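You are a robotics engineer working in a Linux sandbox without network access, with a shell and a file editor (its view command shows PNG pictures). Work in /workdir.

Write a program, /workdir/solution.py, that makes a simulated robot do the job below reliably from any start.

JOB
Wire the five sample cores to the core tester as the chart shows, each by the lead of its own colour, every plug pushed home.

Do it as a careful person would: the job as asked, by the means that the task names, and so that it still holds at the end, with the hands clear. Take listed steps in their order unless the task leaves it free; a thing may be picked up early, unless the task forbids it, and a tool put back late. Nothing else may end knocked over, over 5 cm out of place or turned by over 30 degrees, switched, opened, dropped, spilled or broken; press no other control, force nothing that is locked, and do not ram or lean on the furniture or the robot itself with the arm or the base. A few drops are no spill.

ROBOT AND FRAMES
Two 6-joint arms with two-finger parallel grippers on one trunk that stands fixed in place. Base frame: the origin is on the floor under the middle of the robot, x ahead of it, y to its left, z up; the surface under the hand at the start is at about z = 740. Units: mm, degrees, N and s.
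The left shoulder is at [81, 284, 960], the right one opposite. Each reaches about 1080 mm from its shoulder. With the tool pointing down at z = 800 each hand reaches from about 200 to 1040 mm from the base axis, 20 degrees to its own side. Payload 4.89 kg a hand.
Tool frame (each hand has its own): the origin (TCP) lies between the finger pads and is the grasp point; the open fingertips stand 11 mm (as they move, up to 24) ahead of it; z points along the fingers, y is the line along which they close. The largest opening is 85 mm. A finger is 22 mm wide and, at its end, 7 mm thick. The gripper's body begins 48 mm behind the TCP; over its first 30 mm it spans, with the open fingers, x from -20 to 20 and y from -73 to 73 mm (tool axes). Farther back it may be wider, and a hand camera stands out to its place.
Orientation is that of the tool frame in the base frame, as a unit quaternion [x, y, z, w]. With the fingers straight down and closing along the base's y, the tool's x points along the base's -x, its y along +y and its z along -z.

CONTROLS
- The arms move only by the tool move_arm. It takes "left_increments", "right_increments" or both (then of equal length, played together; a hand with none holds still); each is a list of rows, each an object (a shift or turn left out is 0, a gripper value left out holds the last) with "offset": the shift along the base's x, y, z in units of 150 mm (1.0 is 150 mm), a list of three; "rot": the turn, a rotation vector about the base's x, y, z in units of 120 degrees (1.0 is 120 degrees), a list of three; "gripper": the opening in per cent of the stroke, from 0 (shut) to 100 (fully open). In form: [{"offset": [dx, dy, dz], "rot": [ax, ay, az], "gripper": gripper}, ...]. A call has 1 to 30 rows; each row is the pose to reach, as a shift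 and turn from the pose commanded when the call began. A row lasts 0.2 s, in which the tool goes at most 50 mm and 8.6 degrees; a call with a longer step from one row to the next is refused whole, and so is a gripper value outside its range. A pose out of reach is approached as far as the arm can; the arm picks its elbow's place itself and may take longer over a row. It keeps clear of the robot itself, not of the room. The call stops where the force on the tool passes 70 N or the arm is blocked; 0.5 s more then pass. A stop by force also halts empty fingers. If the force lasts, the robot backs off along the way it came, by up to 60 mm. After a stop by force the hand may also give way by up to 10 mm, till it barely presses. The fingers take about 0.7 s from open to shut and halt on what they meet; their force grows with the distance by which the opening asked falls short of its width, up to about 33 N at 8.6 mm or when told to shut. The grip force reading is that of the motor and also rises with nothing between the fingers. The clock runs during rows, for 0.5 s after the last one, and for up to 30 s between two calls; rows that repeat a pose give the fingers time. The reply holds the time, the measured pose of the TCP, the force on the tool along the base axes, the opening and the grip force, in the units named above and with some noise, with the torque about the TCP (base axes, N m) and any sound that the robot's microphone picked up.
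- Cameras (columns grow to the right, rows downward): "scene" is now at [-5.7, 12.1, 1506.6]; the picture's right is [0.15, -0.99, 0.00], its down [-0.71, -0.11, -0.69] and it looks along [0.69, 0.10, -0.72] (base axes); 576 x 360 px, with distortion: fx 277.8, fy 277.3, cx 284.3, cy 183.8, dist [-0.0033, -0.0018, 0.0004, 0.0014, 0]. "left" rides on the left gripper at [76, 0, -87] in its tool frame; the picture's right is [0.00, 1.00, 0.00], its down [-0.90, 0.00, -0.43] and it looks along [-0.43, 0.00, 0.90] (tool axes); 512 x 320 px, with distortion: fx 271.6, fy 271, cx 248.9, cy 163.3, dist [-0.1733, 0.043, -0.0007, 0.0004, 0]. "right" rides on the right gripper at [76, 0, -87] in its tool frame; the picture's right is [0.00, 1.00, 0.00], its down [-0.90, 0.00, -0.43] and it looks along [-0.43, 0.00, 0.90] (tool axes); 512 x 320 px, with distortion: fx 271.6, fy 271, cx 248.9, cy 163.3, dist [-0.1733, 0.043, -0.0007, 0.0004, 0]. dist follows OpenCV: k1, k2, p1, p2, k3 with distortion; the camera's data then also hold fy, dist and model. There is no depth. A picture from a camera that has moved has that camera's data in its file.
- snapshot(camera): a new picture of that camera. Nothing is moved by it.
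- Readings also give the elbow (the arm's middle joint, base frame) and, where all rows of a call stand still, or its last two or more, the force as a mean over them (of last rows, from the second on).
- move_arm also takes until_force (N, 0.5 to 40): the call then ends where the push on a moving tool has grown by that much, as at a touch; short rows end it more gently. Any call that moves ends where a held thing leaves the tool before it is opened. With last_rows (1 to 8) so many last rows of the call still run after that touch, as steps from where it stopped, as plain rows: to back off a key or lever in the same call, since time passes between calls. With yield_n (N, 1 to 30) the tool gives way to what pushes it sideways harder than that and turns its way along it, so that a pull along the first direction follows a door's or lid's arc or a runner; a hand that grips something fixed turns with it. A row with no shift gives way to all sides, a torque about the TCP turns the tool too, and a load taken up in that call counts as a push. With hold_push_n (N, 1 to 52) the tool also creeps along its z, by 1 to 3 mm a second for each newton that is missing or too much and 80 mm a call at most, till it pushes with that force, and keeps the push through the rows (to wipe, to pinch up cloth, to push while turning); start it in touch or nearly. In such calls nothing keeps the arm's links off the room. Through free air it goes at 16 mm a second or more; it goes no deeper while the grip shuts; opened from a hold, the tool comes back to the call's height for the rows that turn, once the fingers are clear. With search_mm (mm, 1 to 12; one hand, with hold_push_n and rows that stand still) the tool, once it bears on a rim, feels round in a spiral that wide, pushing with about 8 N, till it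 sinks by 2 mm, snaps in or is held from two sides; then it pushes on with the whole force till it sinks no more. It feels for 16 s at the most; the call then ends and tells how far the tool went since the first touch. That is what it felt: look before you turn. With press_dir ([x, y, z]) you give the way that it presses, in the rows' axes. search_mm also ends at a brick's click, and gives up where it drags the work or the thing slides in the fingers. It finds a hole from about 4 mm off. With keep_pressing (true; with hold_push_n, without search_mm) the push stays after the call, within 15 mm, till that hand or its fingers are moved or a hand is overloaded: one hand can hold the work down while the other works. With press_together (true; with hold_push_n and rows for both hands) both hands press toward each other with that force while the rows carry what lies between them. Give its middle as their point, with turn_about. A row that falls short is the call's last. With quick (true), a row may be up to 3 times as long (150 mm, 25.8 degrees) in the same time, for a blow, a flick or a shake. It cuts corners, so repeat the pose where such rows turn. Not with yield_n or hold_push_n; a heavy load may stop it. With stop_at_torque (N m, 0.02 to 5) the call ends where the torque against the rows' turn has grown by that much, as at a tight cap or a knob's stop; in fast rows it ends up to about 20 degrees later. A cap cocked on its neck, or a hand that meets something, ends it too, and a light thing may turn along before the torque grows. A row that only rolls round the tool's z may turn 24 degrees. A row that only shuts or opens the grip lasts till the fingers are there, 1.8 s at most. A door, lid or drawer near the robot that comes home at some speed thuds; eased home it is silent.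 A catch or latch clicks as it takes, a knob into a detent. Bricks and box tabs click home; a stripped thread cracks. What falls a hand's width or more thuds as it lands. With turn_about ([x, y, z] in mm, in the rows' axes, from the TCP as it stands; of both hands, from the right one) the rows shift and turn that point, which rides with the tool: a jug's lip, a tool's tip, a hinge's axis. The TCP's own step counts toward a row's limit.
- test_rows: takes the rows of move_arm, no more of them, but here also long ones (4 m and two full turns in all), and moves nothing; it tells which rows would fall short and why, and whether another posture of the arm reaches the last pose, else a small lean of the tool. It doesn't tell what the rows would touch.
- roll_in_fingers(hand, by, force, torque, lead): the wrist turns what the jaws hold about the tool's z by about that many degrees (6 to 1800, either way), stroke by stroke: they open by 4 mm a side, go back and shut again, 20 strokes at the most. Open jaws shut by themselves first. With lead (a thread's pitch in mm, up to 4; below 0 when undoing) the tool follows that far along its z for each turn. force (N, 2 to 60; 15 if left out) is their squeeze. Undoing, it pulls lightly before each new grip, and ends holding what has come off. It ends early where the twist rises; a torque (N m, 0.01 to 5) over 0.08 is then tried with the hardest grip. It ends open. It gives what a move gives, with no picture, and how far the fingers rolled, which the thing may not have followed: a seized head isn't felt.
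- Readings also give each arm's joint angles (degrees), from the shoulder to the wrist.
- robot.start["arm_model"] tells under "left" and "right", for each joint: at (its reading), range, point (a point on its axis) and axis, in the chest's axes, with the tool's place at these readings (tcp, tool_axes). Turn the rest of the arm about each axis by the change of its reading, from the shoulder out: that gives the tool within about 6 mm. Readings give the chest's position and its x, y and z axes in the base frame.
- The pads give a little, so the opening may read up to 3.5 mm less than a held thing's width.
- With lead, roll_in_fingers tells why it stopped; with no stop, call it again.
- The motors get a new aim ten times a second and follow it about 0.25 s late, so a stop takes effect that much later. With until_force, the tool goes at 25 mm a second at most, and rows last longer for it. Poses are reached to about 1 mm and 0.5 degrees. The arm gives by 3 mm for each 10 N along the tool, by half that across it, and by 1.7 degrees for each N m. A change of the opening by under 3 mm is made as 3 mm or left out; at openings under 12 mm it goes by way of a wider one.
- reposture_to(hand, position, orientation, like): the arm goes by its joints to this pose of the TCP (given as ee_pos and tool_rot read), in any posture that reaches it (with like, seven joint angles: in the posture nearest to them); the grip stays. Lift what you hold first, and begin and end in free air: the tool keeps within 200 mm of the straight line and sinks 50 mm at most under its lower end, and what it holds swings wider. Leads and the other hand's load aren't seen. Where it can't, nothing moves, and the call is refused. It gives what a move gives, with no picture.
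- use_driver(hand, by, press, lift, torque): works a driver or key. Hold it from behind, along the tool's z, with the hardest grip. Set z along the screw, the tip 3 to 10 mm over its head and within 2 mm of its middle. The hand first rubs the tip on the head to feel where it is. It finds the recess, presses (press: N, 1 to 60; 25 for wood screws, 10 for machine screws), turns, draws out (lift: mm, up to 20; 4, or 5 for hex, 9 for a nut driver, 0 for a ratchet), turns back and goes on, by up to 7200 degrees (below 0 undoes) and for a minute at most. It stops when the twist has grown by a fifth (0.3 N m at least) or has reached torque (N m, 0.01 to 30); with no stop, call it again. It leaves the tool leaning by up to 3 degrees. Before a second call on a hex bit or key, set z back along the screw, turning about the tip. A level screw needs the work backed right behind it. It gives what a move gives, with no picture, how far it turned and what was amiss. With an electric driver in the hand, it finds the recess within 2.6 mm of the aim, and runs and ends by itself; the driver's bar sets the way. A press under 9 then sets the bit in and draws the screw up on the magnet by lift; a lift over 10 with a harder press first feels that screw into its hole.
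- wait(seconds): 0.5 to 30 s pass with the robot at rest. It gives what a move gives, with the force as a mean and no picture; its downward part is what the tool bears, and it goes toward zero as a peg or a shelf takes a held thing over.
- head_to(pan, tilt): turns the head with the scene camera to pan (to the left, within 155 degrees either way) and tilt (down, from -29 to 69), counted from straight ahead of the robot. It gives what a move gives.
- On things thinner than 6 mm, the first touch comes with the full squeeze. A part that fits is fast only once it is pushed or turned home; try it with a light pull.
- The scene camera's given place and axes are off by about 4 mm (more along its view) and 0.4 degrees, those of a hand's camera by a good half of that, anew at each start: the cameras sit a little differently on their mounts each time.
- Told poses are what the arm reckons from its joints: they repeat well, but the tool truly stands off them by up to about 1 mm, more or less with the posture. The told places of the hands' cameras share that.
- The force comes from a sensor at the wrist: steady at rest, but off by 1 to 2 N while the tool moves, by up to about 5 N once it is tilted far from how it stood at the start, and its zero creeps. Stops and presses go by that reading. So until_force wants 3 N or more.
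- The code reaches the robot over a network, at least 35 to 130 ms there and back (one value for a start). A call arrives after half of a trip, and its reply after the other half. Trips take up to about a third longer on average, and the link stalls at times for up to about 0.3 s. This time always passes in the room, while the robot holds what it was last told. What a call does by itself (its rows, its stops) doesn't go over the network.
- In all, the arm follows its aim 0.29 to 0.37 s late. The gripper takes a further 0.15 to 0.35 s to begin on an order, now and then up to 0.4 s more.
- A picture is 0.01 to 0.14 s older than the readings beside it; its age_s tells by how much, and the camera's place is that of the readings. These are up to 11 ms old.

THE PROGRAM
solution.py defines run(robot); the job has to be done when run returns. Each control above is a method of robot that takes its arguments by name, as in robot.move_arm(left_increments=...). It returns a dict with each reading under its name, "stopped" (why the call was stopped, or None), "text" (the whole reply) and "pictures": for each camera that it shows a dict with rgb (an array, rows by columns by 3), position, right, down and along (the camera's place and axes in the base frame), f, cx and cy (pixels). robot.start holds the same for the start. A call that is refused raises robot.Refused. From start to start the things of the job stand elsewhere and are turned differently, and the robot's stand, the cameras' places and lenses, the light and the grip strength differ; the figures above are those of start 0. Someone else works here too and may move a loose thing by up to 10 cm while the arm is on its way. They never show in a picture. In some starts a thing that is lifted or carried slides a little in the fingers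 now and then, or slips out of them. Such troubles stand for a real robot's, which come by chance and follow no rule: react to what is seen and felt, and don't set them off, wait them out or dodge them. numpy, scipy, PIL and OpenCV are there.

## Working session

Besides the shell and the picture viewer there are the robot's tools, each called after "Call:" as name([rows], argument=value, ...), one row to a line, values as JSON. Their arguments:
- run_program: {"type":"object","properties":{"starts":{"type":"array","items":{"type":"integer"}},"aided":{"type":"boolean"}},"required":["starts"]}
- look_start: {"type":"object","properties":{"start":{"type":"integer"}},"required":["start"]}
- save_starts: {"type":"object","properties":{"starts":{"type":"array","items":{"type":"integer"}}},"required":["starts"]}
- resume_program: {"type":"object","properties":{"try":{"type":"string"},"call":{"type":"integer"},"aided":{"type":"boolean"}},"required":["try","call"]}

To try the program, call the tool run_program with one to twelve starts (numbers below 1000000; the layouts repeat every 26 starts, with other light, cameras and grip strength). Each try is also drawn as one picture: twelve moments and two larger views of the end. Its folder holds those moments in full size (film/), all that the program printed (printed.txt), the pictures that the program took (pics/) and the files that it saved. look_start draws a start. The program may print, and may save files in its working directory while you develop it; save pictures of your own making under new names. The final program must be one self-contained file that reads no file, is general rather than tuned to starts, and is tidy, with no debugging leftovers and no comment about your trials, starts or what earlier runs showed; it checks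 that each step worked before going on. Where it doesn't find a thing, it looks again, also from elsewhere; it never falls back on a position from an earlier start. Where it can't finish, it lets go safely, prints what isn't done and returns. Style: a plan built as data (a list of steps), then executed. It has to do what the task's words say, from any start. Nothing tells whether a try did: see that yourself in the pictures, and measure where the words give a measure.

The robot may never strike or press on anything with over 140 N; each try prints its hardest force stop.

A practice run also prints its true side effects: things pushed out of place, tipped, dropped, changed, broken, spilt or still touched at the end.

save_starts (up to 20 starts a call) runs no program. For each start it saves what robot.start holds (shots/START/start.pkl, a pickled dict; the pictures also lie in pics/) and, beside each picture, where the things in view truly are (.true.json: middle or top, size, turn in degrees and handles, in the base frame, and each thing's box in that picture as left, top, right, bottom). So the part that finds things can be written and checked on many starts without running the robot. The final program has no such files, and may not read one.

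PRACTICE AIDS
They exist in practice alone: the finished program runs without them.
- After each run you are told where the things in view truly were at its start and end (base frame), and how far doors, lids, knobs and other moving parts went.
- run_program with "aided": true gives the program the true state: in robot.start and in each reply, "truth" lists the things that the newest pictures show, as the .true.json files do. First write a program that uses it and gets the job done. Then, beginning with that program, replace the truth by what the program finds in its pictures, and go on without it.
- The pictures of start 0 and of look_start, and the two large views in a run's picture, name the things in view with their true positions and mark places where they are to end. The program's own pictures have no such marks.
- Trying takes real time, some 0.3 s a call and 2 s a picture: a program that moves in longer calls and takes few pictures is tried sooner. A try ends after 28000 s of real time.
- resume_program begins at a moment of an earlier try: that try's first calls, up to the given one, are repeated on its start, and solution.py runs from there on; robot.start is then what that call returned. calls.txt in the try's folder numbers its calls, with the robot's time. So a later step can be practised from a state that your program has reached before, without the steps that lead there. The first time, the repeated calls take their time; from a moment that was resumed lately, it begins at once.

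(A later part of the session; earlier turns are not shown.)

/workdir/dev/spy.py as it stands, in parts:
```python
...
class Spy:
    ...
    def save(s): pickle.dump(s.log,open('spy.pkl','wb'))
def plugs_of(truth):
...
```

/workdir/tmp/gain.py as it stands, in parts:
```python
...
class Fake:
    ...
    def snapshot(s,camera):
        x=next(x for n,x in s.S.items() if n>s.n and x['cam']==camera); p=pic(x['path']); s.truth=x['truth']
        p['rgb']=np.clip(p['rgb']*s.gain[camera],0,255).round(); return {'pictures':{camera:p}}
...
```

```bash
cd /workdir; cat dev/parts/4_plan.py; cat dev/spy.py dev/show.py dev/summ.py; cat runs/033_start3007/printed.txt; sed -n 55,110p runs/033_start3007/calls.txt | cut -c1-220
```

```text
# ---------------------------------------------------------------- where a plug can be taken

HOVER, OVER_CABLE, HIGHEST_PINCH = 60.0, 3.7, 8.5
PAD_HALF_WIDTH, PAD_THICKNESS, PAD_REAR = 11.0, 7.5, -19.0
UPRIGHT_ROLL, FIRM_ROLL, MAX_ROLL, FLAT_PITCH = 4, 8, 24, 2.0


def gripper_outline():
    """Points on the corners of the gripper and its camera, in the tool frame."""
    half = GRIP_OPENING / 2
    sections = [(11, half + 7.5, 23.6), (11, half + 7.5, 10), (12, half + 13, 8), (14, half + 15, -14),
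                (14, half + 30, -16), (14, half + 33, -24), (20, 56, -48), (20, 66, -70), (20, 66, -80),
                (38, 40, -104), (38, 40, -160)]
    edge = np.vstack([np.linspace(a, b, 4) for a, b in zip(sections, sections[1:])])
    return np.vstack([edge * signs for signs in grid([-1, 1], [-1, 1], [1])]
                     + [grid([65, 100], [-15, 15], [-86, -118]), grid([-58], [-20, 20], [-85, -123])])


GRIPPER = gripper_outline()


@dataclass(frozen=True)
class Grip:
    """A plug in a hand: its middle in the tool frame, and the pitch of the tool at which it lies level."""
    colour: str
    middle: np.ndarray
    pitch: float

    def pose(self, middle, yaw, roll=0.0, dip=0.0):
        turned = Pose(np.zeros(3), yaw, self.pitch - dip, roll)
        return turned.moved(middle - turned.placed(self.middle))


def grasp_pose(plug, roll, pitch):
    """The pose in which the shut fingers hold a lying plug as low as the bench lets them."""
    lean = np.radians(abs(roll))
    cover = (PLUG_RADIUS - 0.7 - (PLUG_RADIUS + PAD_THICKNESS) * np.sin(lean)) / np.cos(lean)
    corner = np.array([PAD_HALF_WIDTH, 0, fingertip(2 * PLUG_RADIUS)])
    middle = corner + pose_at(0, 0, 0, pitch=pitch).local(np.array([-PAD_REAR, 0, cover]))
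    return Grip(plug.colour, middle, pitch).pose(plug.middle, yaw_of(plug.axis), roll)


def drawn_back(pose, length):
    return pose.moved(-length * pose.axes[:, 2])


def outline_of(points, radius):
    """Rows of x, y and radius."""
    return np.c_[points[:, :2], np.full(len(points), radius)]


def finger_room(plug, outline):
    """The gap between the fingers at a lying plug and an outline."""
    along, across = ((outline[:, :2] - plug.middle[:2]) @ np.array([plug.axis, plug.leftward])[:, :2].T).T
    gaps = np.maximum(np.abs(along - PAD_REAR - PAD_HALF_WIDTH) - PAD_HALF_WIDTH,
                      np.abs(across) - GRIP_OPENING / 2 - PAD_THICKNESS)
    return (gaps - outline[:, 2]).min(initial=100)


def crowding(room):
    return 0.8 * ramp(-room, -12, -1) + 0.3 * ramp(-room, -35, -12)


class Loop:
    """How a lead will lie once it is wired: half an ellipse from socket to socket."""

    def __init__(self, sockets):
        ends = [sockets[hand] + [BOOT_END - HOME, 0, 0] for hand in HANDS]
        self.centre, half_span = np.mean(ends, axis=0)[:2], abs(ends[0][1] - ends[1][1]) / 2
        depth = np.sqrt(max(2 * ((LEAD_LENGTH + 2 * BOOT_END) / np.pi) ** 2 - half_span ** 2, 900))
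        self.radii, self.apex = np.array([depth, half_span]), self.centre[0] - depth
        arc = self.centre + heading(np.linspace(90, 270, 90))[:, :2] * self.radii
        plugs = np.vstack([np.linspace(end, sockets[hand], 6) for hand, end in zip(HANDS, ends)])
        self.outline = np.vstack([outline_of(arc, CABLE_RADIUS), outline_of(plugs, PLUG_RADIUS)])

    def encloses(self, plug):
        return np.linalg.norm(np.minimum(plug.middle[:2] - self.centre, [0, np.inf]) / self.radii) < 1

    def hinders(self, plug, margin=10):
        return self.encloses(plug) or finger_room(plug, self.outline) < margin


class Bench:
    """The two boxes, what is wired so far, and the places where a grasp has failed."""

    def __init__(self, boxes, cores, channels):
        self.boxes, self.front = boxes, front_of(boxes)
        self.sockets = {colour: {"left": boxes["left"].socket(core), "right": boxes["right"].socket(channel)}
                        for colour, core, channel in zip(COLOURS, cores, channels)}
        self.loops = {colour: Loop(sockets) for colour, sockets in self.sockets.items()}
        self.seated = {colour: set() for colour in COLOURS}
        self.pitches = {colour: self.pitch_for(colour) for colour in COLOURS}
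        self.failed = []

    def home(self, colour, hand):
        """A plug as it is to end."""
        inward = self.boxes[hand].inward
        return Plug(colour, self.sockets[colour][hand] - HOME * inward, inward)

    def pitch_for(self, colour):
        """The least pitch of the fingers on a lead's plugs with which both arms reach its sockets."""
        for pitch in range(6, 22, 2):
            if all(overreach(hand, grasp_pose(self.home(colour, hand), 0, pitch)) < 0 for hand in HANDS):
                break
        return pitch

    def grasp(self, plug, roll=0, raised=0.0):
        pitch = self.pitches[plug.colour] if abs(roll) <= FIRM_ROLL and not raised else FLAT_PITCH
        return grasp_pose(plug, roll, pitch).moved(raised * UP)

    @property
    def wired(self):
        return [colour for colour in COLOURS if len(self.seated[colour]) == 2]

    @property
    def loose(self):
        return [colour for colour in COLOURS if colour not in self.wired]

    def clearance(self, pose):
        """The gap between the gripper and the boxes with their plugs."""
        points, gaps = pose.placed(GRIPPER), []
        for hand, box in self.boxes.items():
            blocks = [(box.middle, [-3, -BOX_HALF_WIDTH, -np.inf],
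                       [BOX_DEPTH, BOX_HALF_WIDTH, BOX_HEIGHT - SOCKET_HEIGHT])]
            blocks += [(self.sockets[colour][hand], [-45, -14, -np.inf], [0, 14, PLUG_RADIUS])
                       for colour in COLOURS if hand in self.seated[colour]]
            for origin, low, high in blocks:
                local = (points - origin) @ np.array([box.inward, box.leftward, UP]).T
                gaps.append(np.maximum(low - local, local - high).max(1).min())
        return min(gaps)

    def roll_for(self, plug):
        """The least lean about a plug's axis with which the gripper passes the boxes, or None."""
        for roll in sorted(span(MAX_ROLL, 2), key=abs):
            pose = self.grasp(plug, roll)
            if min(self.clearance(pose), self.clearance(drawn_back(pose, HOVER))) > 1:
                return roll
        return None

    def firm_spot(self, plug, roll, partner, clutter):
        """A place near a plug, not farther from its partner, where it can be gripped firmly; or None."""
        places = [replace(plug, middle=plug.at(along) + left * plug.leftward)
                  for along, left in grid(np.arange(-16, 20, 4), span(64, 4))]
        slack = max(distance(plug, partner), LEAD_LENGTH - 12) + 2
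        places = [place for place in places if distance(place, partner) < slack]
        places.sort(key=lambda place: distance(place, plug) + 100 * ramp(-finger_room(place, clutter), -8, -1))
        roll = np.clip(roll, -FIRM_ROLL, FIRM_ROLL)
        return next((place for place in places if self.clearance(self.grasp(place, roll)) > 1), None)

    def failures_at(self, plug, within=15):
        return sum(distance(plug, other) < within for other in self.failed if other.colour == plug.colour)

    def hand_for(self, plug):
        return "left" if plug.middle[1] - self.front[1] + 300 * plug.axis[1] > 0 else "right"


# ---------------------------------------------------------------- which lead comes next

Move = namedtuple("Move", "cost handle place trailing afresh")
NOTHING = np.empty((0, 3))
LANDING = -150.0  # from the boxes' faces to where the free plug of a hanging lead comes down


class Planner:
    """Chooses the order of the leads, and how to move those whose plugs cannot be taken where they lie."""

    def __init__(self, bench, survey):
        self.bench, self.survey, self.loose = bench, survey, bench.loose
        self.bodies, self.outlines = {}, {}
        for colour in self.loose:
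            spines = [plug.at(np.linspace(BOOT_END + 6, BODY_FRONT, 8)) for plug in survey.plugs[colour]]
            self.bodies[colour] = outline_of(np.vstack([NOTHING, *spines]), PLUG_RADIUS)
            self.outlines[colour] = np.vstack([self.bodies[colour],
                                               outline_of(survey.cables.get(colour, NOTHING), CABLE_RADIUS)])
        costs = {pair: self.cost_before(*pair) for pair in permutations(self.loose, 2)}
        self.order = min(permutations(self.loose), key=lambda order: sum(map(costs.get, combinations(order, 2))))

    def clutter(self, colour):
        """The outline of all leads but one."""
        return np.vstack([NOTHING, *(self.outlines[other] for other in self.loose if other != colour),
                          *(self.bench.loops[other].outline for other in self.bench.wired)])

    def blocks(self, other, plug):
        """Whether a loose lead keeps the fingers from a plug. Upright fingers can stay above a mere cable."""
        upright = self.bench.roll_for(plug) in range(-UPRIGHT_ROLL, UPRIGHT_ROLL + 1)
        return finger_room(plug, (self.bodies if upright else self.outlines)[other]) < 1

    def cost_before(self, first, later):
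        """What speaks against wiring one lead before another."""
        plugs, loops = self.survey.plugs, self.bench.loops
        reach = max([plug.middle[0] for plug in plugs[later]], default=0)
        return (6 * self.survey.lies_on(later, first)
                + sum(2 * self.blocks(later, plug) + 0.5 * (finger_room(plug, self.outlines[later]) < 1)
                      + 2 * self.bench.failures_at(plug) for plug in plugs[first])
                + 2.5 * any(loops[first].hinders(plug) for plug in plugs[later])
                + 1.0 * ramp(reach - loops[first].apex, 0, 150) + 2 * ramp(reach - self.bench.front[0], -110, -60)
                + 1.5 * ramp(loops[first].apex - loops[later].apex, 0, 120))

    def surroundings(self, colour):
        """The loops that will be there when it is a lead's turn, and the leads that will still be loose."""
        turn = self.order.index(colour)
        return [self.bench.loops[other] for other in (*self.bench.wired, *self.order[:turn])], self.order[turn + 1:]

    def is_possible(self, plugs):
        """Whether the hands can get at both plugs of a lead at once."""
        bench = self.bench
        return len(plugs) == 2 and abs(plugs[0].middle[1] - plugs[1].middle[1]) > 330 and all(
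            bench.failures_at(plug) < 3 and bench.roll_for(plug) is not None
            and bench.firm_spot(plug, bench.roll_for(plug), partner, NOTHING) for plug, partner in permutations(plugs))

    def is_ready(self, plugs):
        """Whether nothing will be in the way of a lead's plugs when it is its turn."""
        return self.is_possible(plugs) and not any(map(self.is_hindered, plugs))

    def is_hindered(self, plug):
        loops, loose = self.surroundings(plug.colour)
        return (self.bench.failures_at(plug) or any(loop.hinders(plug) for loop in loops)
                or any(self.blocks(other, plug) for other in loose))

    def handle_cost(self, plug):
        """How hard it is to take a plug now, if only to move its lead."""
        bench, roll = self.bench, self.bench.roll_for(plug)
        if roll is None or bench.failures_at(plug) >= 3:
            return np.inf
        return (1.5 * ramp(abs(roll), FIRM_ROLL, MAX_ROLL) + 1.0 * (finger_room(plug, self.clutter(plug.colour)) < 1)
                + 7 * any(self.blocks(other, plug) for other in self.loose if other != plug.colour)
                + 4 * any(bench.loops[other].hinders(plug, 5) for other in bench.wired) + 4 * bench.failures_at(plug))

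    def place_cost(self, plug):
        """How bad a place is for a plug to lie in until its turn."""
        loops, loose = self.surroundings(plug.colour)
        ahead, aside, _ = plug.middle - self.bench.front
        gap = self.bench.clearance(self.bench.grasp(plug))
        return (ramp(-gap, -8, 5) + 6 * ramp(-gap, 18, 36)
                + sum((1 if other in loose else 0.5) * weight * crowding(finger_room(plug, outlines[other]))
                      for outlines, weight in ((self.bodies, 5), (self.outlines, 1.5 + 4 * ramp(-gap, -4, 2)))
                      for other in self.loose if other != plug.colour)
                + sum(6 * max(loop.encloses(plug), ramp(-finger_room(plug, loop.outline), -25, -10)) for loop in loops)
                + 6 * self.bench.failures_at(plug, 40) + 8 * ramp(-ahead, 265, 300) + 8 * ramp(abs(aside), 470, 560))

    def drags(self, handle, follower):
        """The ways to drag a lead by one plug; the other one follows along the cable's track."""
        cable = self.survey.cables[handle.colour] + (PLUG_RADIUS - CABLE_RADIUS) * UP
        cable = cable if follower is self.survey.plugs[handle.colour][0] else cable[::-1]
        track = np.vstack([follower.at(np.arange(0, BOOT_END, -2)), cable])
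        taut = np.clip(distance(handle, follower), LEAD_LENGTH - 15, LEAD_LENGTH)
        for middle in (self.bench.front + grid(np.arange(-280, -30, 12), span(520, 13), [0])) * [1, 1, 0] + LYING * UP:
            lengths = np.linalg.norm(track - middle, axis=1)
            pulled, travel = int(np.argmax(lengths <= taut)), np.linalg.norm(middle - handle.middle)
            if travel < 15 or not LEAD_LENGTH - 25 < lengths[pulled] <= taut or pulled > min(100, len(track) - 14):
                continue
            place = Plug(handle.colour, middle, unit(middle - track[pulled]))
            trailing = Plug(handle.colour, track[pulled], unit(track[pulled] - track[pulled + 13]))
            yield Move(self.place_cost(place) + self.place_cost(trailing) + travel / 100
                       + 5 * ramp(-abs(place.axis[1]), -0.9, -0.7), handle, place, trailing, False)

    def lanes(self, handle, hand):
        """The ways to lift a lead off the bench by one plug and lay it out afresh, toward the other hand's side.

        The free plug may roll, so it comes down far from the bench's edge.
        """
        for ahead, beyond in grid(np.arange(-260, LANDING, 12), np.arange(20, 310, 15)):
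            axis = heading(-SIDE[hand] * (90 + np.degrees((LANDING - ahead) / LEAD_LENGTH)))
            place = Plug(handle.colour, np.array([self.bench.front[0] + ahead, -SIDE[hand] * beyond, LYING]), axis)
            trailing = Plug(handle.colour, place.at(10 - LEAD_LENGTH), -axis)
            if overreach(hand, self.bench.grasp(place)) < -10:
                yield Move(self.place_cost(place) + self.place_cost(trailing) + 6 + 2 * ramp(-ahead, 200, 260),
                           handle, place, trailing, True)

    def best_lane(self, handle, hand):
        return cheapest(self.lanes(handle, hand)).place

    def best_move(self, colour):
        """The best way to get a lead's plugs to better places, or None."""
        plugs, moves = self.survey.plugs[colour], []
        for handle in plugs:
            ways = list(self.lanes(handle, self.bench.hand_for(handle)))
            ways += [way for other in plugs if other is not handle for way in self.drags(handle, other)]
            ways.sort(key=lambda way: way.cost)
            move = next((way for way in ways[:60] if self.is_ready([way.place, way.trailing])), None)
            move = move or ways[0]._replace(cost=ways[0].cost + 5)
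            moves.append(move._replace(cost=move.cost + self.handle_cost(handle)))
        return cheapest(moves)


def cheapest(moves):
    return min((move for move in moves if np.isfinite(move.cost)), key=lambda move: move.cost, default=None)
"""Practice only: records every call with the truth."""
import pickle, time, numpy as np
class Spy:
    def __init__(s,robot):
        s._r=robot; s.log=[]; s.start=robot.start; s.Refused=robot.Refused; s.n=0; s.truth=robot.start.get('truth'); s.last=robot.start
    def __getattr__(s,name):
        f=getattr(s._r,name)
        def call(**kw):
            r=f(**kw); s.n+=1
            e={k:v for k,v in r.items() if k!='pictures'}
            if 'truth' in r: s.truth=r['truth']
            if name!='snapshot': s.last=r
            job=s.__dict__.get('job'); s.log.append(dict(n=s.n,name=name,kw=kw,reply=e,notes=[],tag='/'.join(s.__dict__.get('stack',[])),held={h:(g.colour,g.middle,g.pitch) for h,g in job.held.items()} if job else {}))
            return r
        return call
    def note(s,*a,**k):
        s.log[-1]['notes'].append((a,k))
    def plugs(s):
        return plugs_of(s.truth)
    def save(s): pickle.dump(s.log,open('spy.pkl','wb'))
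def plugs_of(truth):
    out=[]
    if not truth: return out
    if isinstance(truth,dict): truth=truth['things']
    lead=None
    for x in truth:
        if x['name'].endswith('test lead'): lead=x
        elif x['name']=='test plug' and lead:
            P=np.array(x['centre'],float); e=np.array(min(lead['corners'],key=lambda q:np.linalg.norm(q-P)),float)
            out.append((lead['name'].split()[0],P,float(np.degrees(np.arctan2(*(P-e)[1::-1]))),x['tilt']))
    return out
"""show.py RUN [from to]: one line for each call"""
import sys,pickle; sys.path.insert(0,'/workdir/dev')
from load import *; from spy import plugs_of
def pose_of(r,h):
    rig=Rig.__new__(Rig); rig.readings=r; rig.height_error={h:0}; return rig.pose(h)
def inhand(e,h):
    r=e['reply']; p=pose_of(r,h); c,m,pitch=e['held'][h]
    T=[t for t in plugs_of(r.get('truth')) if t[0]==c and np.linalg.norm(t[1]-p.position)<60]
    if not T: return None
    t=T[0]; d=(p.local(t[1])-m)@pose_at(0,0,0,pitch=pitch).axes.T
    return d,t[3],p
if __name__=='__main__':
    L=pickle.load(open(sys.argv[1]+'/spy.pkl','rb')); a,b=map(int,sys.argv[2:4]) if len(sys.argv)>2 else (0,9999)
    for e in L:
        if not a<=e['n']<=b: continue
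        r=e['reply']
        if e['name']!='move_arm': print(e['n'],e['tag'],e['name'],e['kw']); continue
        if 0: print(e['n'],e['tag'],'snap',e['kw']['camera']); continue
        s=f"{e['n']} {e['tag'].split('/')[-1]}"
        for h in HANDS:
            if h+'_increments' in e['kw']:
                p=pose_of(r,h); s+=f" | {h[0]} {p.position} {p.angles.round().astype(int)} F{np.round(r[h+'_ft_force']).astype(int)} w{r[h+'_width']}"
                if h in e['held'] and (q:=inhand(e,h)): s+=f" ih{q[0]} t{q[1]}"
        print(s.replace('  ',' '),(r['stopped'] or '')[:80],*[l for l in r['text'].splitlines() if l.startswith('heard')])
"""summ.py RUN...: setbacks, in-hand changes and odd probes"""
import sys,pickle; sys.path.insert(0,'/workdir/dev')
from load import *; from show import inhand,pose_of; from spy import plugs_of
for run in sys.argv[1:]:
    L=pickle.load(open(run+'/spy.pkl','rb')); T=open(run+'/trace.txt').read().splitlines()
    last=[e for e in L if e['name']!='snapshot'][-1]
    print('==',run,'t=%.0f'%last['reply']['time_s'],'calls',len(L),'drags',sum('drag_to' in l for l in T),'|',open(run+'/printed.txt').read().splitlines()[-1])
    for i,l in enumerate(T):
        if 'SETBACK' in l and 'has moved' not in l: print('  ',[x for x in T[:i] if x.startswith('#')][-1][:40],l.strip()[:110])
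        if 'doubts' in l and '[]' not in l: print('  ',l[:200])
    prev={}
    for e in L:
        if e['name']=='snapshot': continue
        r=e['reply']
        if r['stopped'] and not e['tag'].endswith(('close_on','put_down')): print('   stop',e['n'],e['tag'],r['stopped'][:70])
        for h in HANDS:
            if h not in e['held']: prev.pop(h,None); continue
            if not 11<r[h+'_width']<14.3 and 'let_go' not in e['tag']: print('   width',e['n'],e['tag'],h,r[h+'_width'])
            q=inhand(e,h)
            if q is None: continue
            p=q[2]; t=[t for t in plugs_of(r['truth']) if t[0]==e['held'][h][0] and np.linalg.norm(t[1]-p.position)<60][0]
            cur=np.r_[p.local(t[1]),t[3]-p.pitch]
            if h in prev and (np.abs(cur-prev[h])>[2.2,2.2,2.2,4]).any(): print('   slide',e['n'],e['tag'],h,t[0],(cur-prev[h]))
            prev[h]=cur
            if e['tag']=='line_up' and (np.abs(q[0]-[0,0,1])>[3,2,2]).any() or e['tag']=='line_up' and abs(t[3]-90)>3: print('   lineup',e['n'],h,t[0],q[0],t[3])
The chart shows brown to 1, black to 2, grey to 3, blue to 4, green to 5.
survey_bench: the right hand fell short
survey_bench: stopped in row 2 (right hand): the force on the tool passed its limit at 71 N (the readings are from after the stop); the commanded pose is now the measured one
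survey_bench: the right hand fell short
survey_bench: stopped in row 2 (right hand): the force on the tool passed its limit at 74 N (the readings are from after the stop); the commanded pose is now the measured one
survey_bench: the right hand fell short
survey_bench: stopped in row 5 (right hand): the force on the tool passed its limit at 82 N (the readings are from after the stop); the commanded pose is now the measured one
survey_bench: the right hand fell short
take_seated: the black plug is not held alone: the fingers shut to 0 mm
measure_grips: the black plug sits badly in the right hand
All five cores are wired.
55 92.4 s move_arm
56 94.8 s move_arm
57 96.7 s move_arm
58 99.6 s move_arm
59 101.4 s move_arm
60 103.5 s move_arm
61 103.5 s snapshot
62 103.6 s snapshot
63 105.3 s move_arm
64 105.3 s snapshot
65 105.4 s snapshot
66 111.1 s move_arm
67 111.2 s snapshot
68 112.1 s move_arm
69 115.8 s move_arm
70 117.3 s move_arm
71 118.5 s move_arm
72 124.4 s move_arm
73 126.1 s move_arm
74 129.1 s move_arm
75 131.8 s move_arm
76 136.7 s move_arm
77 138.0 s move_arm
78 139.1 s move_arm
79 140.2 s move_arm
80 141.3 s move_arm
81 142.4 s move_arm
82 142.5 s snapshot
83 142.5 s snapshot
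84 144.2 s move_arm
85 146.1 s move_arm
86 148.0 s move_arm
87 148.2 s snapshot
88 148.3 s snapshot
89 150.8 s move_arm
90 150.9 s snapshot
91 150.9 s snapshot
92 158.4 s move_arm
93 158.5 s snapshot
94 159.4 s move_arm
95 162.3 s move_arm
96 163.7 s move_arm
97 165.7 s move_arm
98 184.6 s move_arm
99 188.0 s move_arm
100 191.7 s move_arm
101 195.2 s wait
102 202.0 s move_arm
103 205.6 s move_arm
104 208.4 s move_arm
105 210.0 s move_arm
106 212.1 s move_arm
107 213.9 s move_arm
108 218.8 s move_arm
109 218.9 s snapshot
110 219.0 s snapshot
```

```bash
cd /workdir; cat > solution.py <<'EOF'
import sys; sys.path.insert(0,'/workdir/dev')
from spy import plugs_of
def run(robot):
    print(robot.start['text'][:1500])
    for c in ('right','left','scene'):
        r=robot.snapshot(camera=c)
        for p in plugs_of(r.get('truth')): print(c,p)
EOF
```

```text
(no output)
```

Call:
resume_program(try="033_start3007", call=75, aided=true)

```text
start 3007: the program ran to its end; ended at 132 s after 3 calls; force stops 0; side effects: ct black lead is still touched; picture: runs/034_start3007/film.png
truly, at the start (base frame, mm): grey test lead middle [669.0, 138.0, 743.0]; test plug middle [670.0, 391.0, 746.0], turned 5.0 degrees; test plug middle [667.0, -114.0, 746.0], turned -167.0 degrees; green test lead middle [708.0, 122.0, 743.0]; test plug middle [705.0, 379.0, 746.0], turned 1.0 degrees; test plug middle [709.0, -137.0, 746.0], turned 180.0 degrees; brown test lead middle [684.0, 12.0, 744.0]; test plug middle [635.0, 263.0, 746.0], turned 9.0 degrees; test plug middle [701.0, -244.0, 746.0], turned -178.0 degrees; blue test lead middle [821.0, 167.0, 743.0]; test plug middle [859.0, 416.0, 746.0], turned -1.0 degrees; test plug middle [822.0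, -73.0, 747.0], turned -143.0 degrees; black test lead middle [795.0, -46.0, 743.0]; test plug middle [796.0, 201.0, 747.0], turned -148.0 degrees; test plug middle [768.0, -297.0, 747.0], turned 4.0 degrees
truly, at the end (base frame, mm): grey test lead middle [670.0, 138.0, 742.0]; test plug middle [671.0, 392.0, 747.0], turned 16.0 degrees; test plug middle [668.0, -114.0, 747.0], turned -171.0 degrees; green test lead middle [709.0, 123.0, 742.0]; test plug middle [706.0, 381.0, 747.0], turned 11.0 degrees; test plug middle [710.0, -135.0, 747.0], turned 7.0 degrees; brown test lead middle [684.0, 12.0, 743.0]; test plug middle [636.0, 264.0, 747.0], turned 17.0 degrees; test plug middle [702.0, -245.0, 747.0], turned 7.0 degrees; blue test lead middle [815.0, 163.0, 768.0]; test plug middle [869.0, 404.0, 747.0], turned 158.0 degrees; test plug middle [792.0, -82.0, 747.0], turned -11.0 degrees; black test lead middle [801.0, 28.0, 827.0]; test plug middle [863.0, 202.0, 785.0], turned 94.0 degrees; test plug middle [862.0, 14.0, 787.0], turned 74.0 degrees; test chart middle [1118.0, 103.0, 873.0], turned -84.0 degrees
, -35.0]
left_elbow: [172.1, 488.8, 1363.8]
right_ee_pos: [769.1, -75.7, 892.0]
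right_tool_rot: [0.654, 0.757, -0.012, 0.008]
right_ft_force: [3.9, 8.8, -6.8]
right_moment: [0.19, 0.11, 0.17]
right_width: 22.4
right_gripper_force: 2.4
right_joint angles: [16.6, 46.2, 0.0, 61.5, 107.1, 91.5, 98.2]
right_elbow: [352.0, -326.0, 1253.9]
right joints allow a turn about the tool's z of: [70.0, -270.0]
chest position: [0.2, 0.0, 959.9]
chest axes: [[1.0, 0.0, -0.0003], [0.0, 1.0, -0.0001], [0.0003, 0.0001, 1.0]]
head pan, tilt: [4.9, 33.3]
right ('grey', array([671., 392., 747.]), 94.76364169072617, 90)
right ('grey', array([ 668., -114.,  747.]), -75.37912601136834, 90)
right ('green', array([706., 381., 747.]), 90.0, 90)
right ('green', array([ 710., -135.,  747.]), -92.38594403038883, 90)
right ('brown', array([636., 264., 747.]), 102.2647737278924, 90)
right ('brown', array([ 702., -245.,  747.]), -87.61405596961119, 90)
right ('blue', array([869., 404., 747.]), 67.75097634278764, 90)
right ('blue', array([792., -82., 747.]), -99.86580694308438, 90)
right ('black', array([863., 202., 785.]), 2.3859440303888126, 90)
right ('black', array([862.,  14., 787.]), 53.67317404787977, 85)
left ('grey', array([671., 392., 747.]), 94.76364169072617, 90)
left ('grey', array([ 668., -114.,  747.]), -75.37912601136834, 90)
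left ('green', array([706., 381., 747.]), 90.0, 90)
left ('green', array([ 710., -135.,  747.]), -92.38594403038883, 90)
left ('brown', array([636., 264., 747.]), 102.2647737278924, 90)
left ('brown', array([ 702., -245.,  747.]), -87.61405596961119, 90)
left ('blue', array([869., 404., 747.]), 67.75097634278764, 90)
left ('blue', array([792., -82., 747.]), -99.86580694308438, 90)
left ('black', array([863., 202., 785.]), 2.3859440303888126, 90)
left ('black', array([862.,  14., 787.]), 54.03948280335512, 85)
scene ('grey', array([671., 392., 747.]), 94.76364169072617, 90)
scene ('grey', array([ 668., -114.,  747.]), -75.37912601136834, 90)
scene ('green', array([706., 381., 747.]), 90.0, 90)
scene ('green', array([ 710., -135.,  747.]), -92.38594403038883, 90)
scene ('brown', array([636., 264., 747.]), 102.2647737278924, 90)
scene ('brown', array([ 702., -245.,  747.]), -87.61405596961119, 90)
scene ('blue', array([869., 404., 747.]), 67.75097634278764, 90)
scene ('blue', array([792., -82., 747.]), -99.86580694308438, 90)
scene ('black', array([863., 202., 785.]), 2.3859440303888126, 90)
scene ('black', array([862.,  14., 787.]), 54.03948280335512, 85)
```

Call:
resume_program(try="033_start3007", call=76, aided=true)

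```text
start 3007: the program ran to its end; ended at 137 s after 3 calls; force stops 0; side effects: ct black lead is still touched; picture: runs/035_start3007/film.png
truly, at the start (base frame, mm): grey test lead middle [669.0, 138.0, 743.0]; test plug middle [670.0, 391.0, 746.0], turned 5.0 degrees; test plug middle [667.0, -114.0, 746.0], turned -167.0 degrees; green test lead middle [708.0, 122.0, 743.0]; test plug middle [705.0, 379.0, 746.0], turned 1.0 degrees; test plug middle [709.0, -137.0, 746.0], turned 180.0 degrees; brown test lead middle [684.0, 12.0, 744.0]; test plug middle [635.0, 263.0, 746.0], turned 9.0 degrees; test plug middle [701.0, -244.0, 746.0], turned -178.0 degrees; blue test lead middle [821.0, 167.0, 743.0]; test plug middle [859.0, 416.0, 746.0], turned -1.0 degrees; test plug middle [822.0, -73.0, 747.0], turned -143.0 degrees; black test lead middle [795.0, -46.0, 743.0]; test plug middle [796.0, 201.0, 747.0], turned -148.0 degrees; test plug middle [768.0, -297.0, 747.0], turned 4.0 degrees
truly, at the end (base frame, mm): grey test lead middle [670.0, 138.0, 742.0]; test plug middle [671.0, 392.0, 747.0], turned 16.0 degrees; test plug middle [668.0, -114.0, 747.0], turned -171.0 degrees; green test lead middle [709.0, 123.0, 742.0]; test plug middle [706.0, 381.0, 747.0], turned 11.0 degrees; test plug middle [710.0, -135.0, 747.0], turned 7.0 degrees; brown test lead middle [684.0, 12.0, 743.0]; test plug middle [636.0, 264.0, 747.0], turned 17.0 degrees; test plug middle [702.0, -245.0, 747.0], turned 7.0 degrees; blue test lead middle [842.0, 159.0, 763.0]; test plug middle [887.0, 401.0, 747.0], turned -26.0 degrees; test plug middle [809.0, -88.0, 747.0], turned 168.0 degrees; black test lead middle [841.0, 16.0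, 854.0]; test plug middle [862.0, 200.0, 786.0], turned 128.0 degrees; test plug middle [862.0, 12.0, 791.0], turned 68.0 degrees; test chart middle [1118.0, 103.0, 873.0], turned -84.0 degrees
06.6, 934.3]
right_tool_rot: [-0.002, 0.997, 0.011, -0.078]
right_ft_force: [-4.6, 37.6, -29.7]
right_moment: [0.25, 0.32, 0.24]
right_width: 26.0
right_gripper_force: 16.4
right_joint angles: [11.7, 63.0, 0.0, 21.7, 76.2, 86.9, 11.2]
right_elbow: [430.0, -336.0, 1152.9]
left joints allow a turn about the tool's z of: [170.0, -170.0]
right joints allow a turn about the tool's z of: [160.0, -180.0]
chest position: [0.7, 0.7, 960.0]
chest axes: [[1.0, 0.0, -0.0007], [0.0, 1.0, -0.0009], [0.0007, 0.0009, 1.0]]
head pan, tilt: [4.9, 33.3]
right ('grey', array([671., 392., 747.]), 94.76364169072617, 90)
right ('grey', array([ 668., -114.,  747.]), -75.37912601136834, 90)
right ('green', array([706., 381., 747.]), 90.0, 90)
right ('green', array([ 710., -135.,  747.]), -92.38594403038883, 90)
right ('brown', array([636., 264., 747.]), 102.2647737278924, 90)
right ('brown', array([ 702., -245.,  747.]), -87.61405596961119, 90)
right ('blue', array([887., 401., 747.]), 65.55604521958347, 90)
right ('blue', array([809., -88., 747.]), -104.62087398863166, 90)
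right ('black', array([863., 200., 786.]), 22.61986494804043, 86)
right ('black', array([862.,  12., 791.]), 81.4954207591212, 73)
left ('grey', array([671., 392., 747.]), 94.76364169072617, 90)
left ('grey', array([ 668., -114.,  747.]), -75.37912601136834, 90)
left ('green', array([706., 381., 747.]), 90.0, 90)
left ('green', array([ 710., -135.,  747.]), -92.38594403038883, 90)
left ('brown', array([636., 264., 747.]), 102.2647737278924, 90)
left ('brown', array([ 702., -245.,  747.]), -87.61405596961119, 90)
left ('blue', array([887., 401., 747.]), 65.55604521958347, 90)
left ('blue', array([809., -88., 747.]), -104.62087398863166, 90)
left ('black', array([863., 200., 786.]), 22.61986494804043, 86)
left ('black', array([862.,  12., 791.]), 81.4954207591212, 73)
scene ('grey', array([671., 392., 747.]), 94.76364169072617, 90)
scene ('grey', array([ 668., -114.,  747.]), -75.37912601136834, 90)
scene ('green', array([706., 381., 747.]), 90.0, 90)
scene ('green', array([ 710., -135.,  747.]), -92.38594403038883, 90)
scene ('brown', array([636., 264., 747.]), 102.2647737278924, 90)
scene ('brown', array([ 702., -245.,  747.]), -87.61405596961119, 90)
scene ('blue', array([887., 401., 747.]), 65.55604521958347, 90)
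scene ('blue', array([809., -88., 747.]), -104.62087398863166, 90)
scene ('black', array([862., 200., 786.]), 23.498565675952097, 86)
scene ('black', array([862.,  12., 791.]), 81.4954207591212, 73)
```

```bash
cd /workdir; cp tmp/final_033.py solution.py; ls runs | tail -4
```

```text
033_start3010
033_start3011
034_start3007
035_start3007
```

```bash
cd /workdir; ls runs/034_start3007/pics runs/035_start3007/pics; ls runs/033_start3007/pics | head -60; python - <<'EOF'
from PIL import Image
import glob
fs=sorted(glob.glob('runs/034_start3007/pics/*.png'))[-3:]+sorted(glob.glob('runs/035_start3007/pics/*.png'))[-3:]
print(fs)
W=Image.new('RGB',(1730,720))
for i,f in enumerate(fs): W.paste(Image.open(f).convert('RGB'),(577*(i%3),360*(i//3)))
W.save('tmp/v.png')
EOF
```

```text
runs/034_start3007/pics:
095_right.json
095_right.png
096_left.json
096_left.png
097_scene.json
097_scene.png

runs/035_start3007/pics:
097_right.json
097_right.png
098_left.json
098_left.png
099_scene.json
099_scene.png
000_left.json
000_left.png
000_right.json
000_right.png
000_scene.json
000_scene.png
003_left.json
003_left.png
004_right.json
004_right.png
007_left.json
007_left.png
008_right.json
008_right.png
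010_right.json
010_right.png
011_left.json
011_left.png
013_left.json
013_left.png
014_right.json
014_right.png
017_left.json
017_left.png
018_right.json
018_right.png
020_left.json
020_left.png
021_right.json
021_right.png
023_left.json
023_left.png
024_right.json
024_right.png
028_left.json
028_left.png
029_right.json
029_right.png
033_left.json
033_left.png
034_right.json
034_right.png
036_left.json
036_left.png
037_right.json
037_right.png
040_left.json
040_left.png
045_right.json
045_right.png
055_left.json
055_left.png
056_right.json
056_right.png
059_left.json
059_left.png
060_right.json
060_right.png
075_left.json
075_left.png
['runs/034_start3007/pics/095_right.png', 'runs/034_start3007/pics/096_left.png', 'runs/034_start3007/pics/097_scene.png', 'runs/035_start3007/pics/097_right.png', 'runs/035_start3007/pics/098_left.png', 'runs/035_start3007/pics/099_scene.png']
```

View /workdir/tmp/v.png

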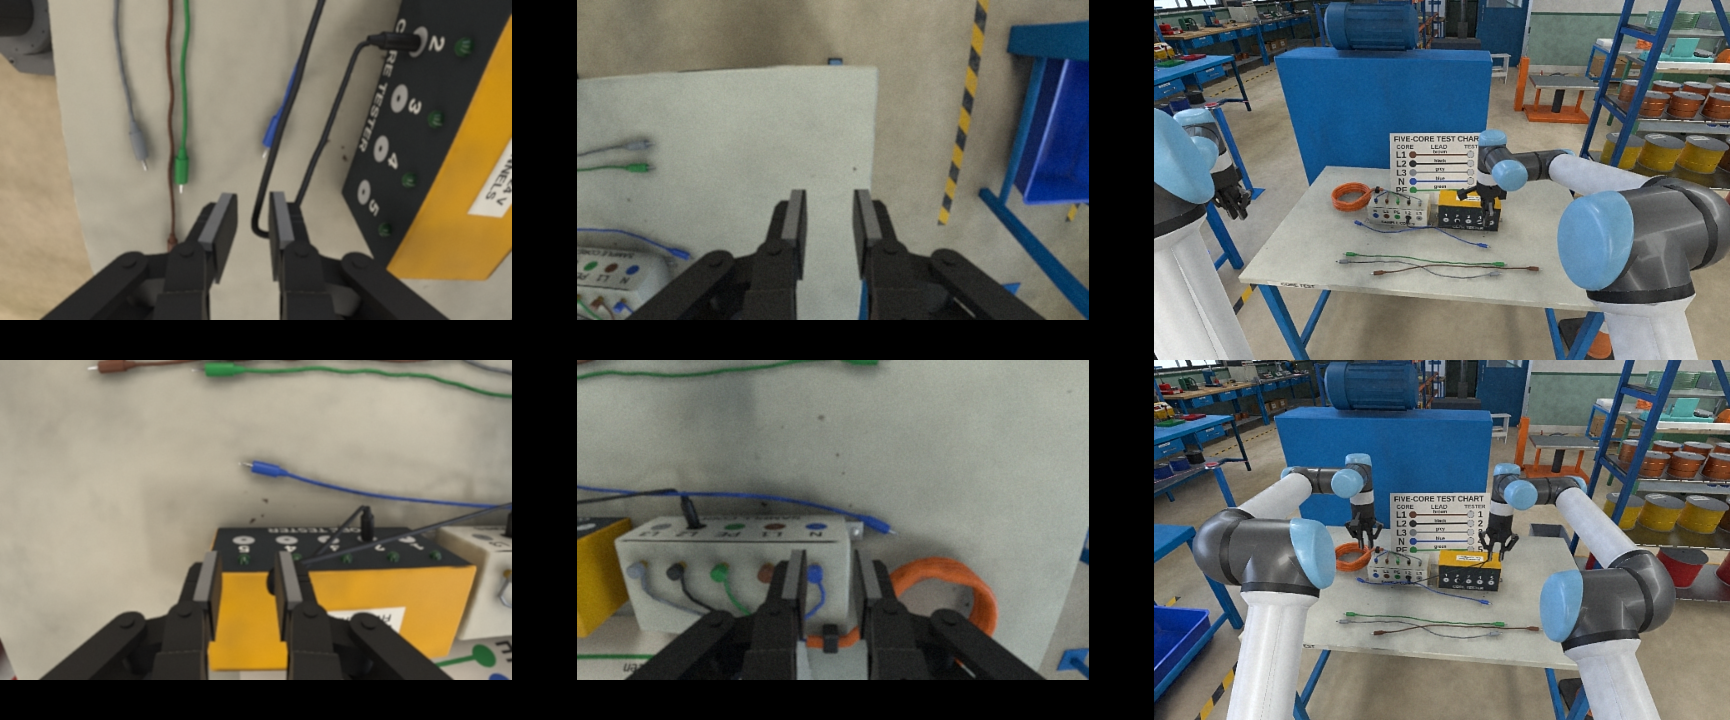

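```bash
cd /workdir; cat > solution.py <<'EOF'
import sys; sys.path.insert(0,'/workdir/dev')
def run(robot):
    s=robot.start
    print({k:s[k] for k in s if k.startswith('right_') and 'joint' not in k and 'elbow' not in k})
    robot.snapshot(camera='right')
EOF
```

```text
(no output)
```

Call:
resume_program(try="033_start3007", call=69)

```text
start 3007: the program ran to its end; ended at 116 s after 1 calls; force stops 0; side effects: ct blue lead channel is still touched; ct black lead is still touched; picture: runs/036_start3007/film.png
truly, at the start (base frame, mm): grey test lead middle [669.0, 138.0, 743.0]; test plug middle [670.0, 391.0, 746.0], turned 5.0 degrees; test plug middle [667.0, -114.0, 746.0], turned -167.0 degrees; green test lead middle [708.0, 122.0, 743.0]; test plug middle [705.0, 379.0, 746.0], turned 1.0 degrees; test plug middle [709.0, -137.0, 746.0], turned 180.0 degrees; brown test lead middle [684.0, 12.0, 744.0]; test plug middle [635.0, 263.0, 746.0], turned 9.0 degrees; test plug middle [701.0, -244.0, 746.0], turned -178.0 degrees; blue test lead middle [821.0, 167.0, 743.0]; test plug middle [859.0, 416.0, 746.0], turned -1.0 degrees; test plug middle [822.0, -73.0, 747.0], turned -143.0 degrees; black test lead middle [795.0, -46.0, 743.0]; test plug middle [796.0, 201.0, 747.0], turned -148.0 degrees; test plug middle [768.0, -297.0, 747.0], turned 4.0 degrees
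truly, at the end (base frame, mm): grey test lead middle [670.0, 138.0, 742.0]; test plug middle [671.0, 392.0, 747.0], turned 13.0 degrees; test plug middle [668.0, -114.0, 747.0], turned -171.0 degrees; green test lead middle [709.0, 122.0, 742.0]; test plug middle [706.0, 379.0, 747.0], turned 7.0 degrees; test plug middle [711.0, -137.0, 747.0], turned 9.0 degrees; brown test lead middle [685.0, 12.0, 743.0]; test plug middle [636.0, 264.0, 747.0], turned -169.0 degrees; test plug middle [702.0, -245.0, 747.0], turned 3.0 degrees; blue test lead middle [723.0, 233.0, 746.0]; test plug middle [869.0, 420.0, 747.0], turned -55.0 degrees; test plug middle [762.0, 31.0, 746.0], turned -129.0 degrees; black test lead middle [734.0, 109.0, 758.0]; test plug middle [863.0, 203.0, 785.0], turned 82.0 degrees; test plug middle [863.0, 17.0, 784.0], turned 101.0 degrees; test chart middle [1118.0, 103.0, 873.0], turned -84.0 degrees
{'right_ee_pos': [752.4, 34.3, 767.0], 'right_tool_rot': [0.357, 0.934, -0.004, 0.016], 'right_ft_force': [0.1, 0.1, 3.0], 'right_moment': [-0.07, -0.06, 0.01], 'right_width': 22.4, 'right_gripper_force': 0.1}
```

Call:
resume_program(try="033_start3007", call=71)

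```text
start 3007: the program ran to its end; ended at 119 s after 1 calls; force stops 0; side effects: ct blue lead channel is still touched; picture: runs/037_start3007/film.png
truly, at the start (base frame, mm): grey test lead middle [669.0, 138.0, 743.0]; test plug middle [670.0, 391.0, 746.0], turned 5.0 degrees; test plug middle [667.0, -114.0, 746.0], turned -167.0 degrees; green test lead middle [708.0, 122.0, 743.0]; test plug middle [705.0, 379.0, 746.0], turned 1.0 degrees; test plug middle [709.0, -137.0, 746.0], turned 180.0 degrees; brown test lead middle [684.0, 12.0, 744.0]; test plug middle [635.0, 263.0, 746.0], turned 9.0 degrees; test plug middle [701.0, -244.0, 746.0], turned -178.0 degrees; blue test lead middle [821.0, 167.0, 743.0]; test plug middle [859.0, 416.0, 746.0], turned -1.0 degrees; test plug middle [822.0, -73.0, 747.0], turned -143.0 degrees; black test lead middle [795.0, -46.0, 743.0]; test plug middle [796.0, 201.0, 747.0], turned -148.0 degrees; test plug middle [768.0, -297.0, 747.0], turned 4.0 degrees
truly, at the end (base frame, mm): grey test lead middle [670.0, 138.0, 742.0]; test plug middle [671.0, 392.0, 747.0], turned 15.0 degrees; test plug middle [668.0, -114.0, 747.0], turned -172.0 degrees; green test lead middle [709.0, 123.0, 742.0]; test plug middle [706.0, 381.0, 747.0], turned 8.0 degrees; test plug middle [710.0, -135.0, 747.0], turned 8.0 degrees; brown test lead middle [685.0, 12.0, 743.0]; test plug middle [636.0, 264.0, 747.0], turned 177.0 degrees; test plug middle [702.0, -245.0, 747.0], turned 7.0 degrees; blue test lead middle [723.0, 233.0, 751.0]; test plug middle [869.0, 420.0, 747.0], turned -55.0 degrees; test plug middle [758.0, 29.0, 772.0], turned 9.0 degrees; black test lead middle [733.0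, 110.0, 762.0]; test plug middle [863.0, 203.0, 785.0], turned 82.0 degrees; test plug middle [863.0, 17.0, 785.0], turned 95.0 degrees; test chart middle [1118.0, 103.0, 873.0], turned -84.0 degrees
{'right_ee_pos': [748.5, 38.2, 789.7], 'right_tool_rot': [0.357, 0.934, -0.009, 0.018], 'right_ft_force': [0.1, 0.3, -0.5], 'right_moment': [-0.06, 0.01, -0.02], 'right_width': 12.8, 'right_gripper_force': 40.0}
```

Call:
resume_program(try="033_start3007", call=73)

```text
start 3007: the program ran to its end; ended at 126 s after 1 calls; force stops 0; side effects: ct blue lead channel is still touched; ct black lead is still touched; picture: runs/038_start3007/film.png
truly, at the start (base frame, mm): grey test lead middle [669.0, 138.0, 743.0]; test plug middle [670.0, 391.0, 746.0], turned 5.0 degrees; test plug middle [667.0, -114.0, 746.0], turned -167.0 degrees; green test lead middle [708.0, 122.0, 743.0]; test plug middle [705.0, 379.0, 746.0], turned 1.0 degrees; test plug middle [709.0, -137.0, 746.0], turned 180.0 degrees; brown test lead middle [684.0, 12.0, 744.0]; test plug middle [635.0, 263.0, 746.0], turned 9.0 degrees; test plug middle [701.0, -244.0, 746.0], turned -178.0 degrees; blue test lead middle [821.0, 167.0, 743.0]; test plug middle [859.0, 416.0, 746.0], turned -1.0 degrees; test plug middle [822.0, -73.0, 747.0], turned -143.0 degrees; black test lead middle [795.0, -46.0, 743.0]; test plug middle [796.0, 201.0, 747.0], turned -148.0 degrees; test plug middle [768.0, -297.0, 747.0], turned 4.0 degrees
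truly, at the end (base frame, mm): grey test lead middle [670.0, 138.0, 742.0]; test plug middle [671.0, 392.0, 747.0], turned 16.0 degrees; test plug middle [668.0, -114.0, 747.0], turned -171.0 degrees; green test lead middle [709.0, 123.0, 742.0]; test plug middle [706.0, 381.0, 747.0], turned 11.0 degrees; test plug middle [710.0, -135.0, 747.0], turned 7.0 degrees; brown test lead middle [684.0, 12.0, 743.0]; test plug middle [636.0, 264.0, 747.0], turned 17.0 degrees; test plug middle [702.0, -245.0, 747.0], turned 7.0 degrees; blue test lead middle [786.0, 159.0, 744.0]; test plug middle [858.0, 405.0, 747.0], turned -16.0 degrees; test plug middle [772.0, -90.0, 750.0], turned -34.0 degrees; black test lead middle [793.0, 24.0, 763.0]; test plug middle [863.0, 202.0, 785.0], turned 90.0 degrees; test chart middle [1118.0, 103.0, 873.0], turned -84.0 degrees
{'right_ee_pos': [769.7, -77.9, 768.1], 'right_tool_rot': [0.655, 0.755, -0.01, 0.013], 'right_ft_force': [2.3, 6.2, 2.0], 'right_moment': [0.0, -0.04, 0.07], 'right_width': 12.8, 'right_gripper_force': 40.0}
```

Call:
resume_program(try="033_start3007", call=74)

```text
start 3007: the program ran to its end; ended at 129 s after 1 calls; force stops 0; side effects: ct blue lead channel is still touched; ct black lead is still touched; picture: runs/039_start3007/film.png
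truly, at the start (base frame, mm): grey test lead middle [669.0, 138.0, 743.0]; test plug middle [670.0, 391.0, 746.0], turned 5.0 degrees; test plug middle [667.0, -114.0, 746.0], turned -167.0 degrees; green test lead middle [708.0, 122.0, 743.0]; test plug middle [705.0, 379.0, 746.0], turned 1.0 degrees; test plug middle [709.0, -137.0, 746.0], turned 180.0 degrees; brown test lead middle [684.0, 12.0, 744.0]; test plug middle [635.0, 263.0, 746.0], turned 9.0 degrees; test plug middle [701.0, -244.0, 746.0], turned -178.0 degrees; blue test lead middle [821.0, 167.0, 743.0]; test plug middle [859.0, 416.0, 746.0], turned -1.0 degrees; test plug middle [822.0, -73.0, 747.0], turned -143.0 degrees; black test lead middle [795.0, -46.0, 743.0]; test plug middle [796.0, 201.0, 747.0], turned -148.0 degrees; test plug middle [768.0, -297.0, 747.0], turned 4.0 degrees
truly, at the end (base frame, mm): grey test lead middle [670.0, 138.0, 742.0]; test plug middle [671.0, 392.0, 747.0], turned 16.0 degrees; test plug middle [668.0, -114.0, 747.0], turned -171.0 degrees; green test lead middle [709.0, 123.0, 742.0]; test plug middle [706.0, 381.0, 747.0], turned 11.0 degrees; test plug middle [710.0, -135.0, 747.0], turned 7.0 degrees; brown test lead middle [684.0, 12.0, 743.0]; test plug middle [636.0, 264.0, 747.0], turned 17.0 degrees; test plug middle [702.0, -245.0, 747.0], turned 7.0 degrees; blue test lead middle [783.0, 161.0, 744.0]; test plug middle [858.0, 405.0, 747.0], turned 120.0 degrees; test plug middle [773.0, -87.0, 747.0], turned -10.0 degrees; black test lead middle [793.0, 26.0, 763.0]; test plug middle [863.0, 202.0, 785.0], turned 90.0 degrees; test chart middle [1118.0, 103.0, 873.0], turned -84.0 degrees
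{'right_ee_pos': [770.5, -76.4, 768.4], 'right_tool_rot': [0.655, 0.756, -0.009, 0.012], 'right_ft_force': [0.9, 2.8, 0.9], 'right_mean force': [0.79, 2.76, 1.06], 'right_moment': [0.03, -0.02, 0.04], 'right_width': 22.8, 'right_gripper_force': 0.0}
```

```bash
cd /workdir; cp tmp/final_033.py solution.py; python - <<'EOF'
from PIL import Image
import glob,os
allp=sorted(glob.glob('runs/033_start3007/pics/*.png')); print([os.path.basename(f) for f in allp[24:40]])
fs=[f for f in allp if 'right' in f and 75<=int(os.path.basename(f)[:3])<=95][-2:]+[sorted(glob.glob(f'runs/0{n}_start3007/pics/*.png'))[-1] for n in (36,37,38,39)]
print(fs)
W=Image.new('RGB',(1540,640))
for i,f in enumerate(fs): W.paste(Image.open(f).convert('RGB'),(513*(i%3),320*(i//3)))
W.save('tmp/v.png')
EOF
```

```text
['045_right.png', '055_left.png', '056_right.png', '059_left.png', '060_right.png', '075_left.png', '076_right.png', '078_left.png', '079_right.png', '082_right.png', '101_left.png', '102_right.png', '107_left.png', '108_right.png', '110_left.png', '111_right.png']
['runs/033_start3007/pics/079_right.png', 'runs/033_start3007/pics/082_right.png', 'runs/036_start3007/pics/086_right.png', 'runs/037_start3007/pics/090_right.png', 'runs/038_start3007/pics/093_right.png', 'runs/039_start3007/pics/095_right.png']
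```

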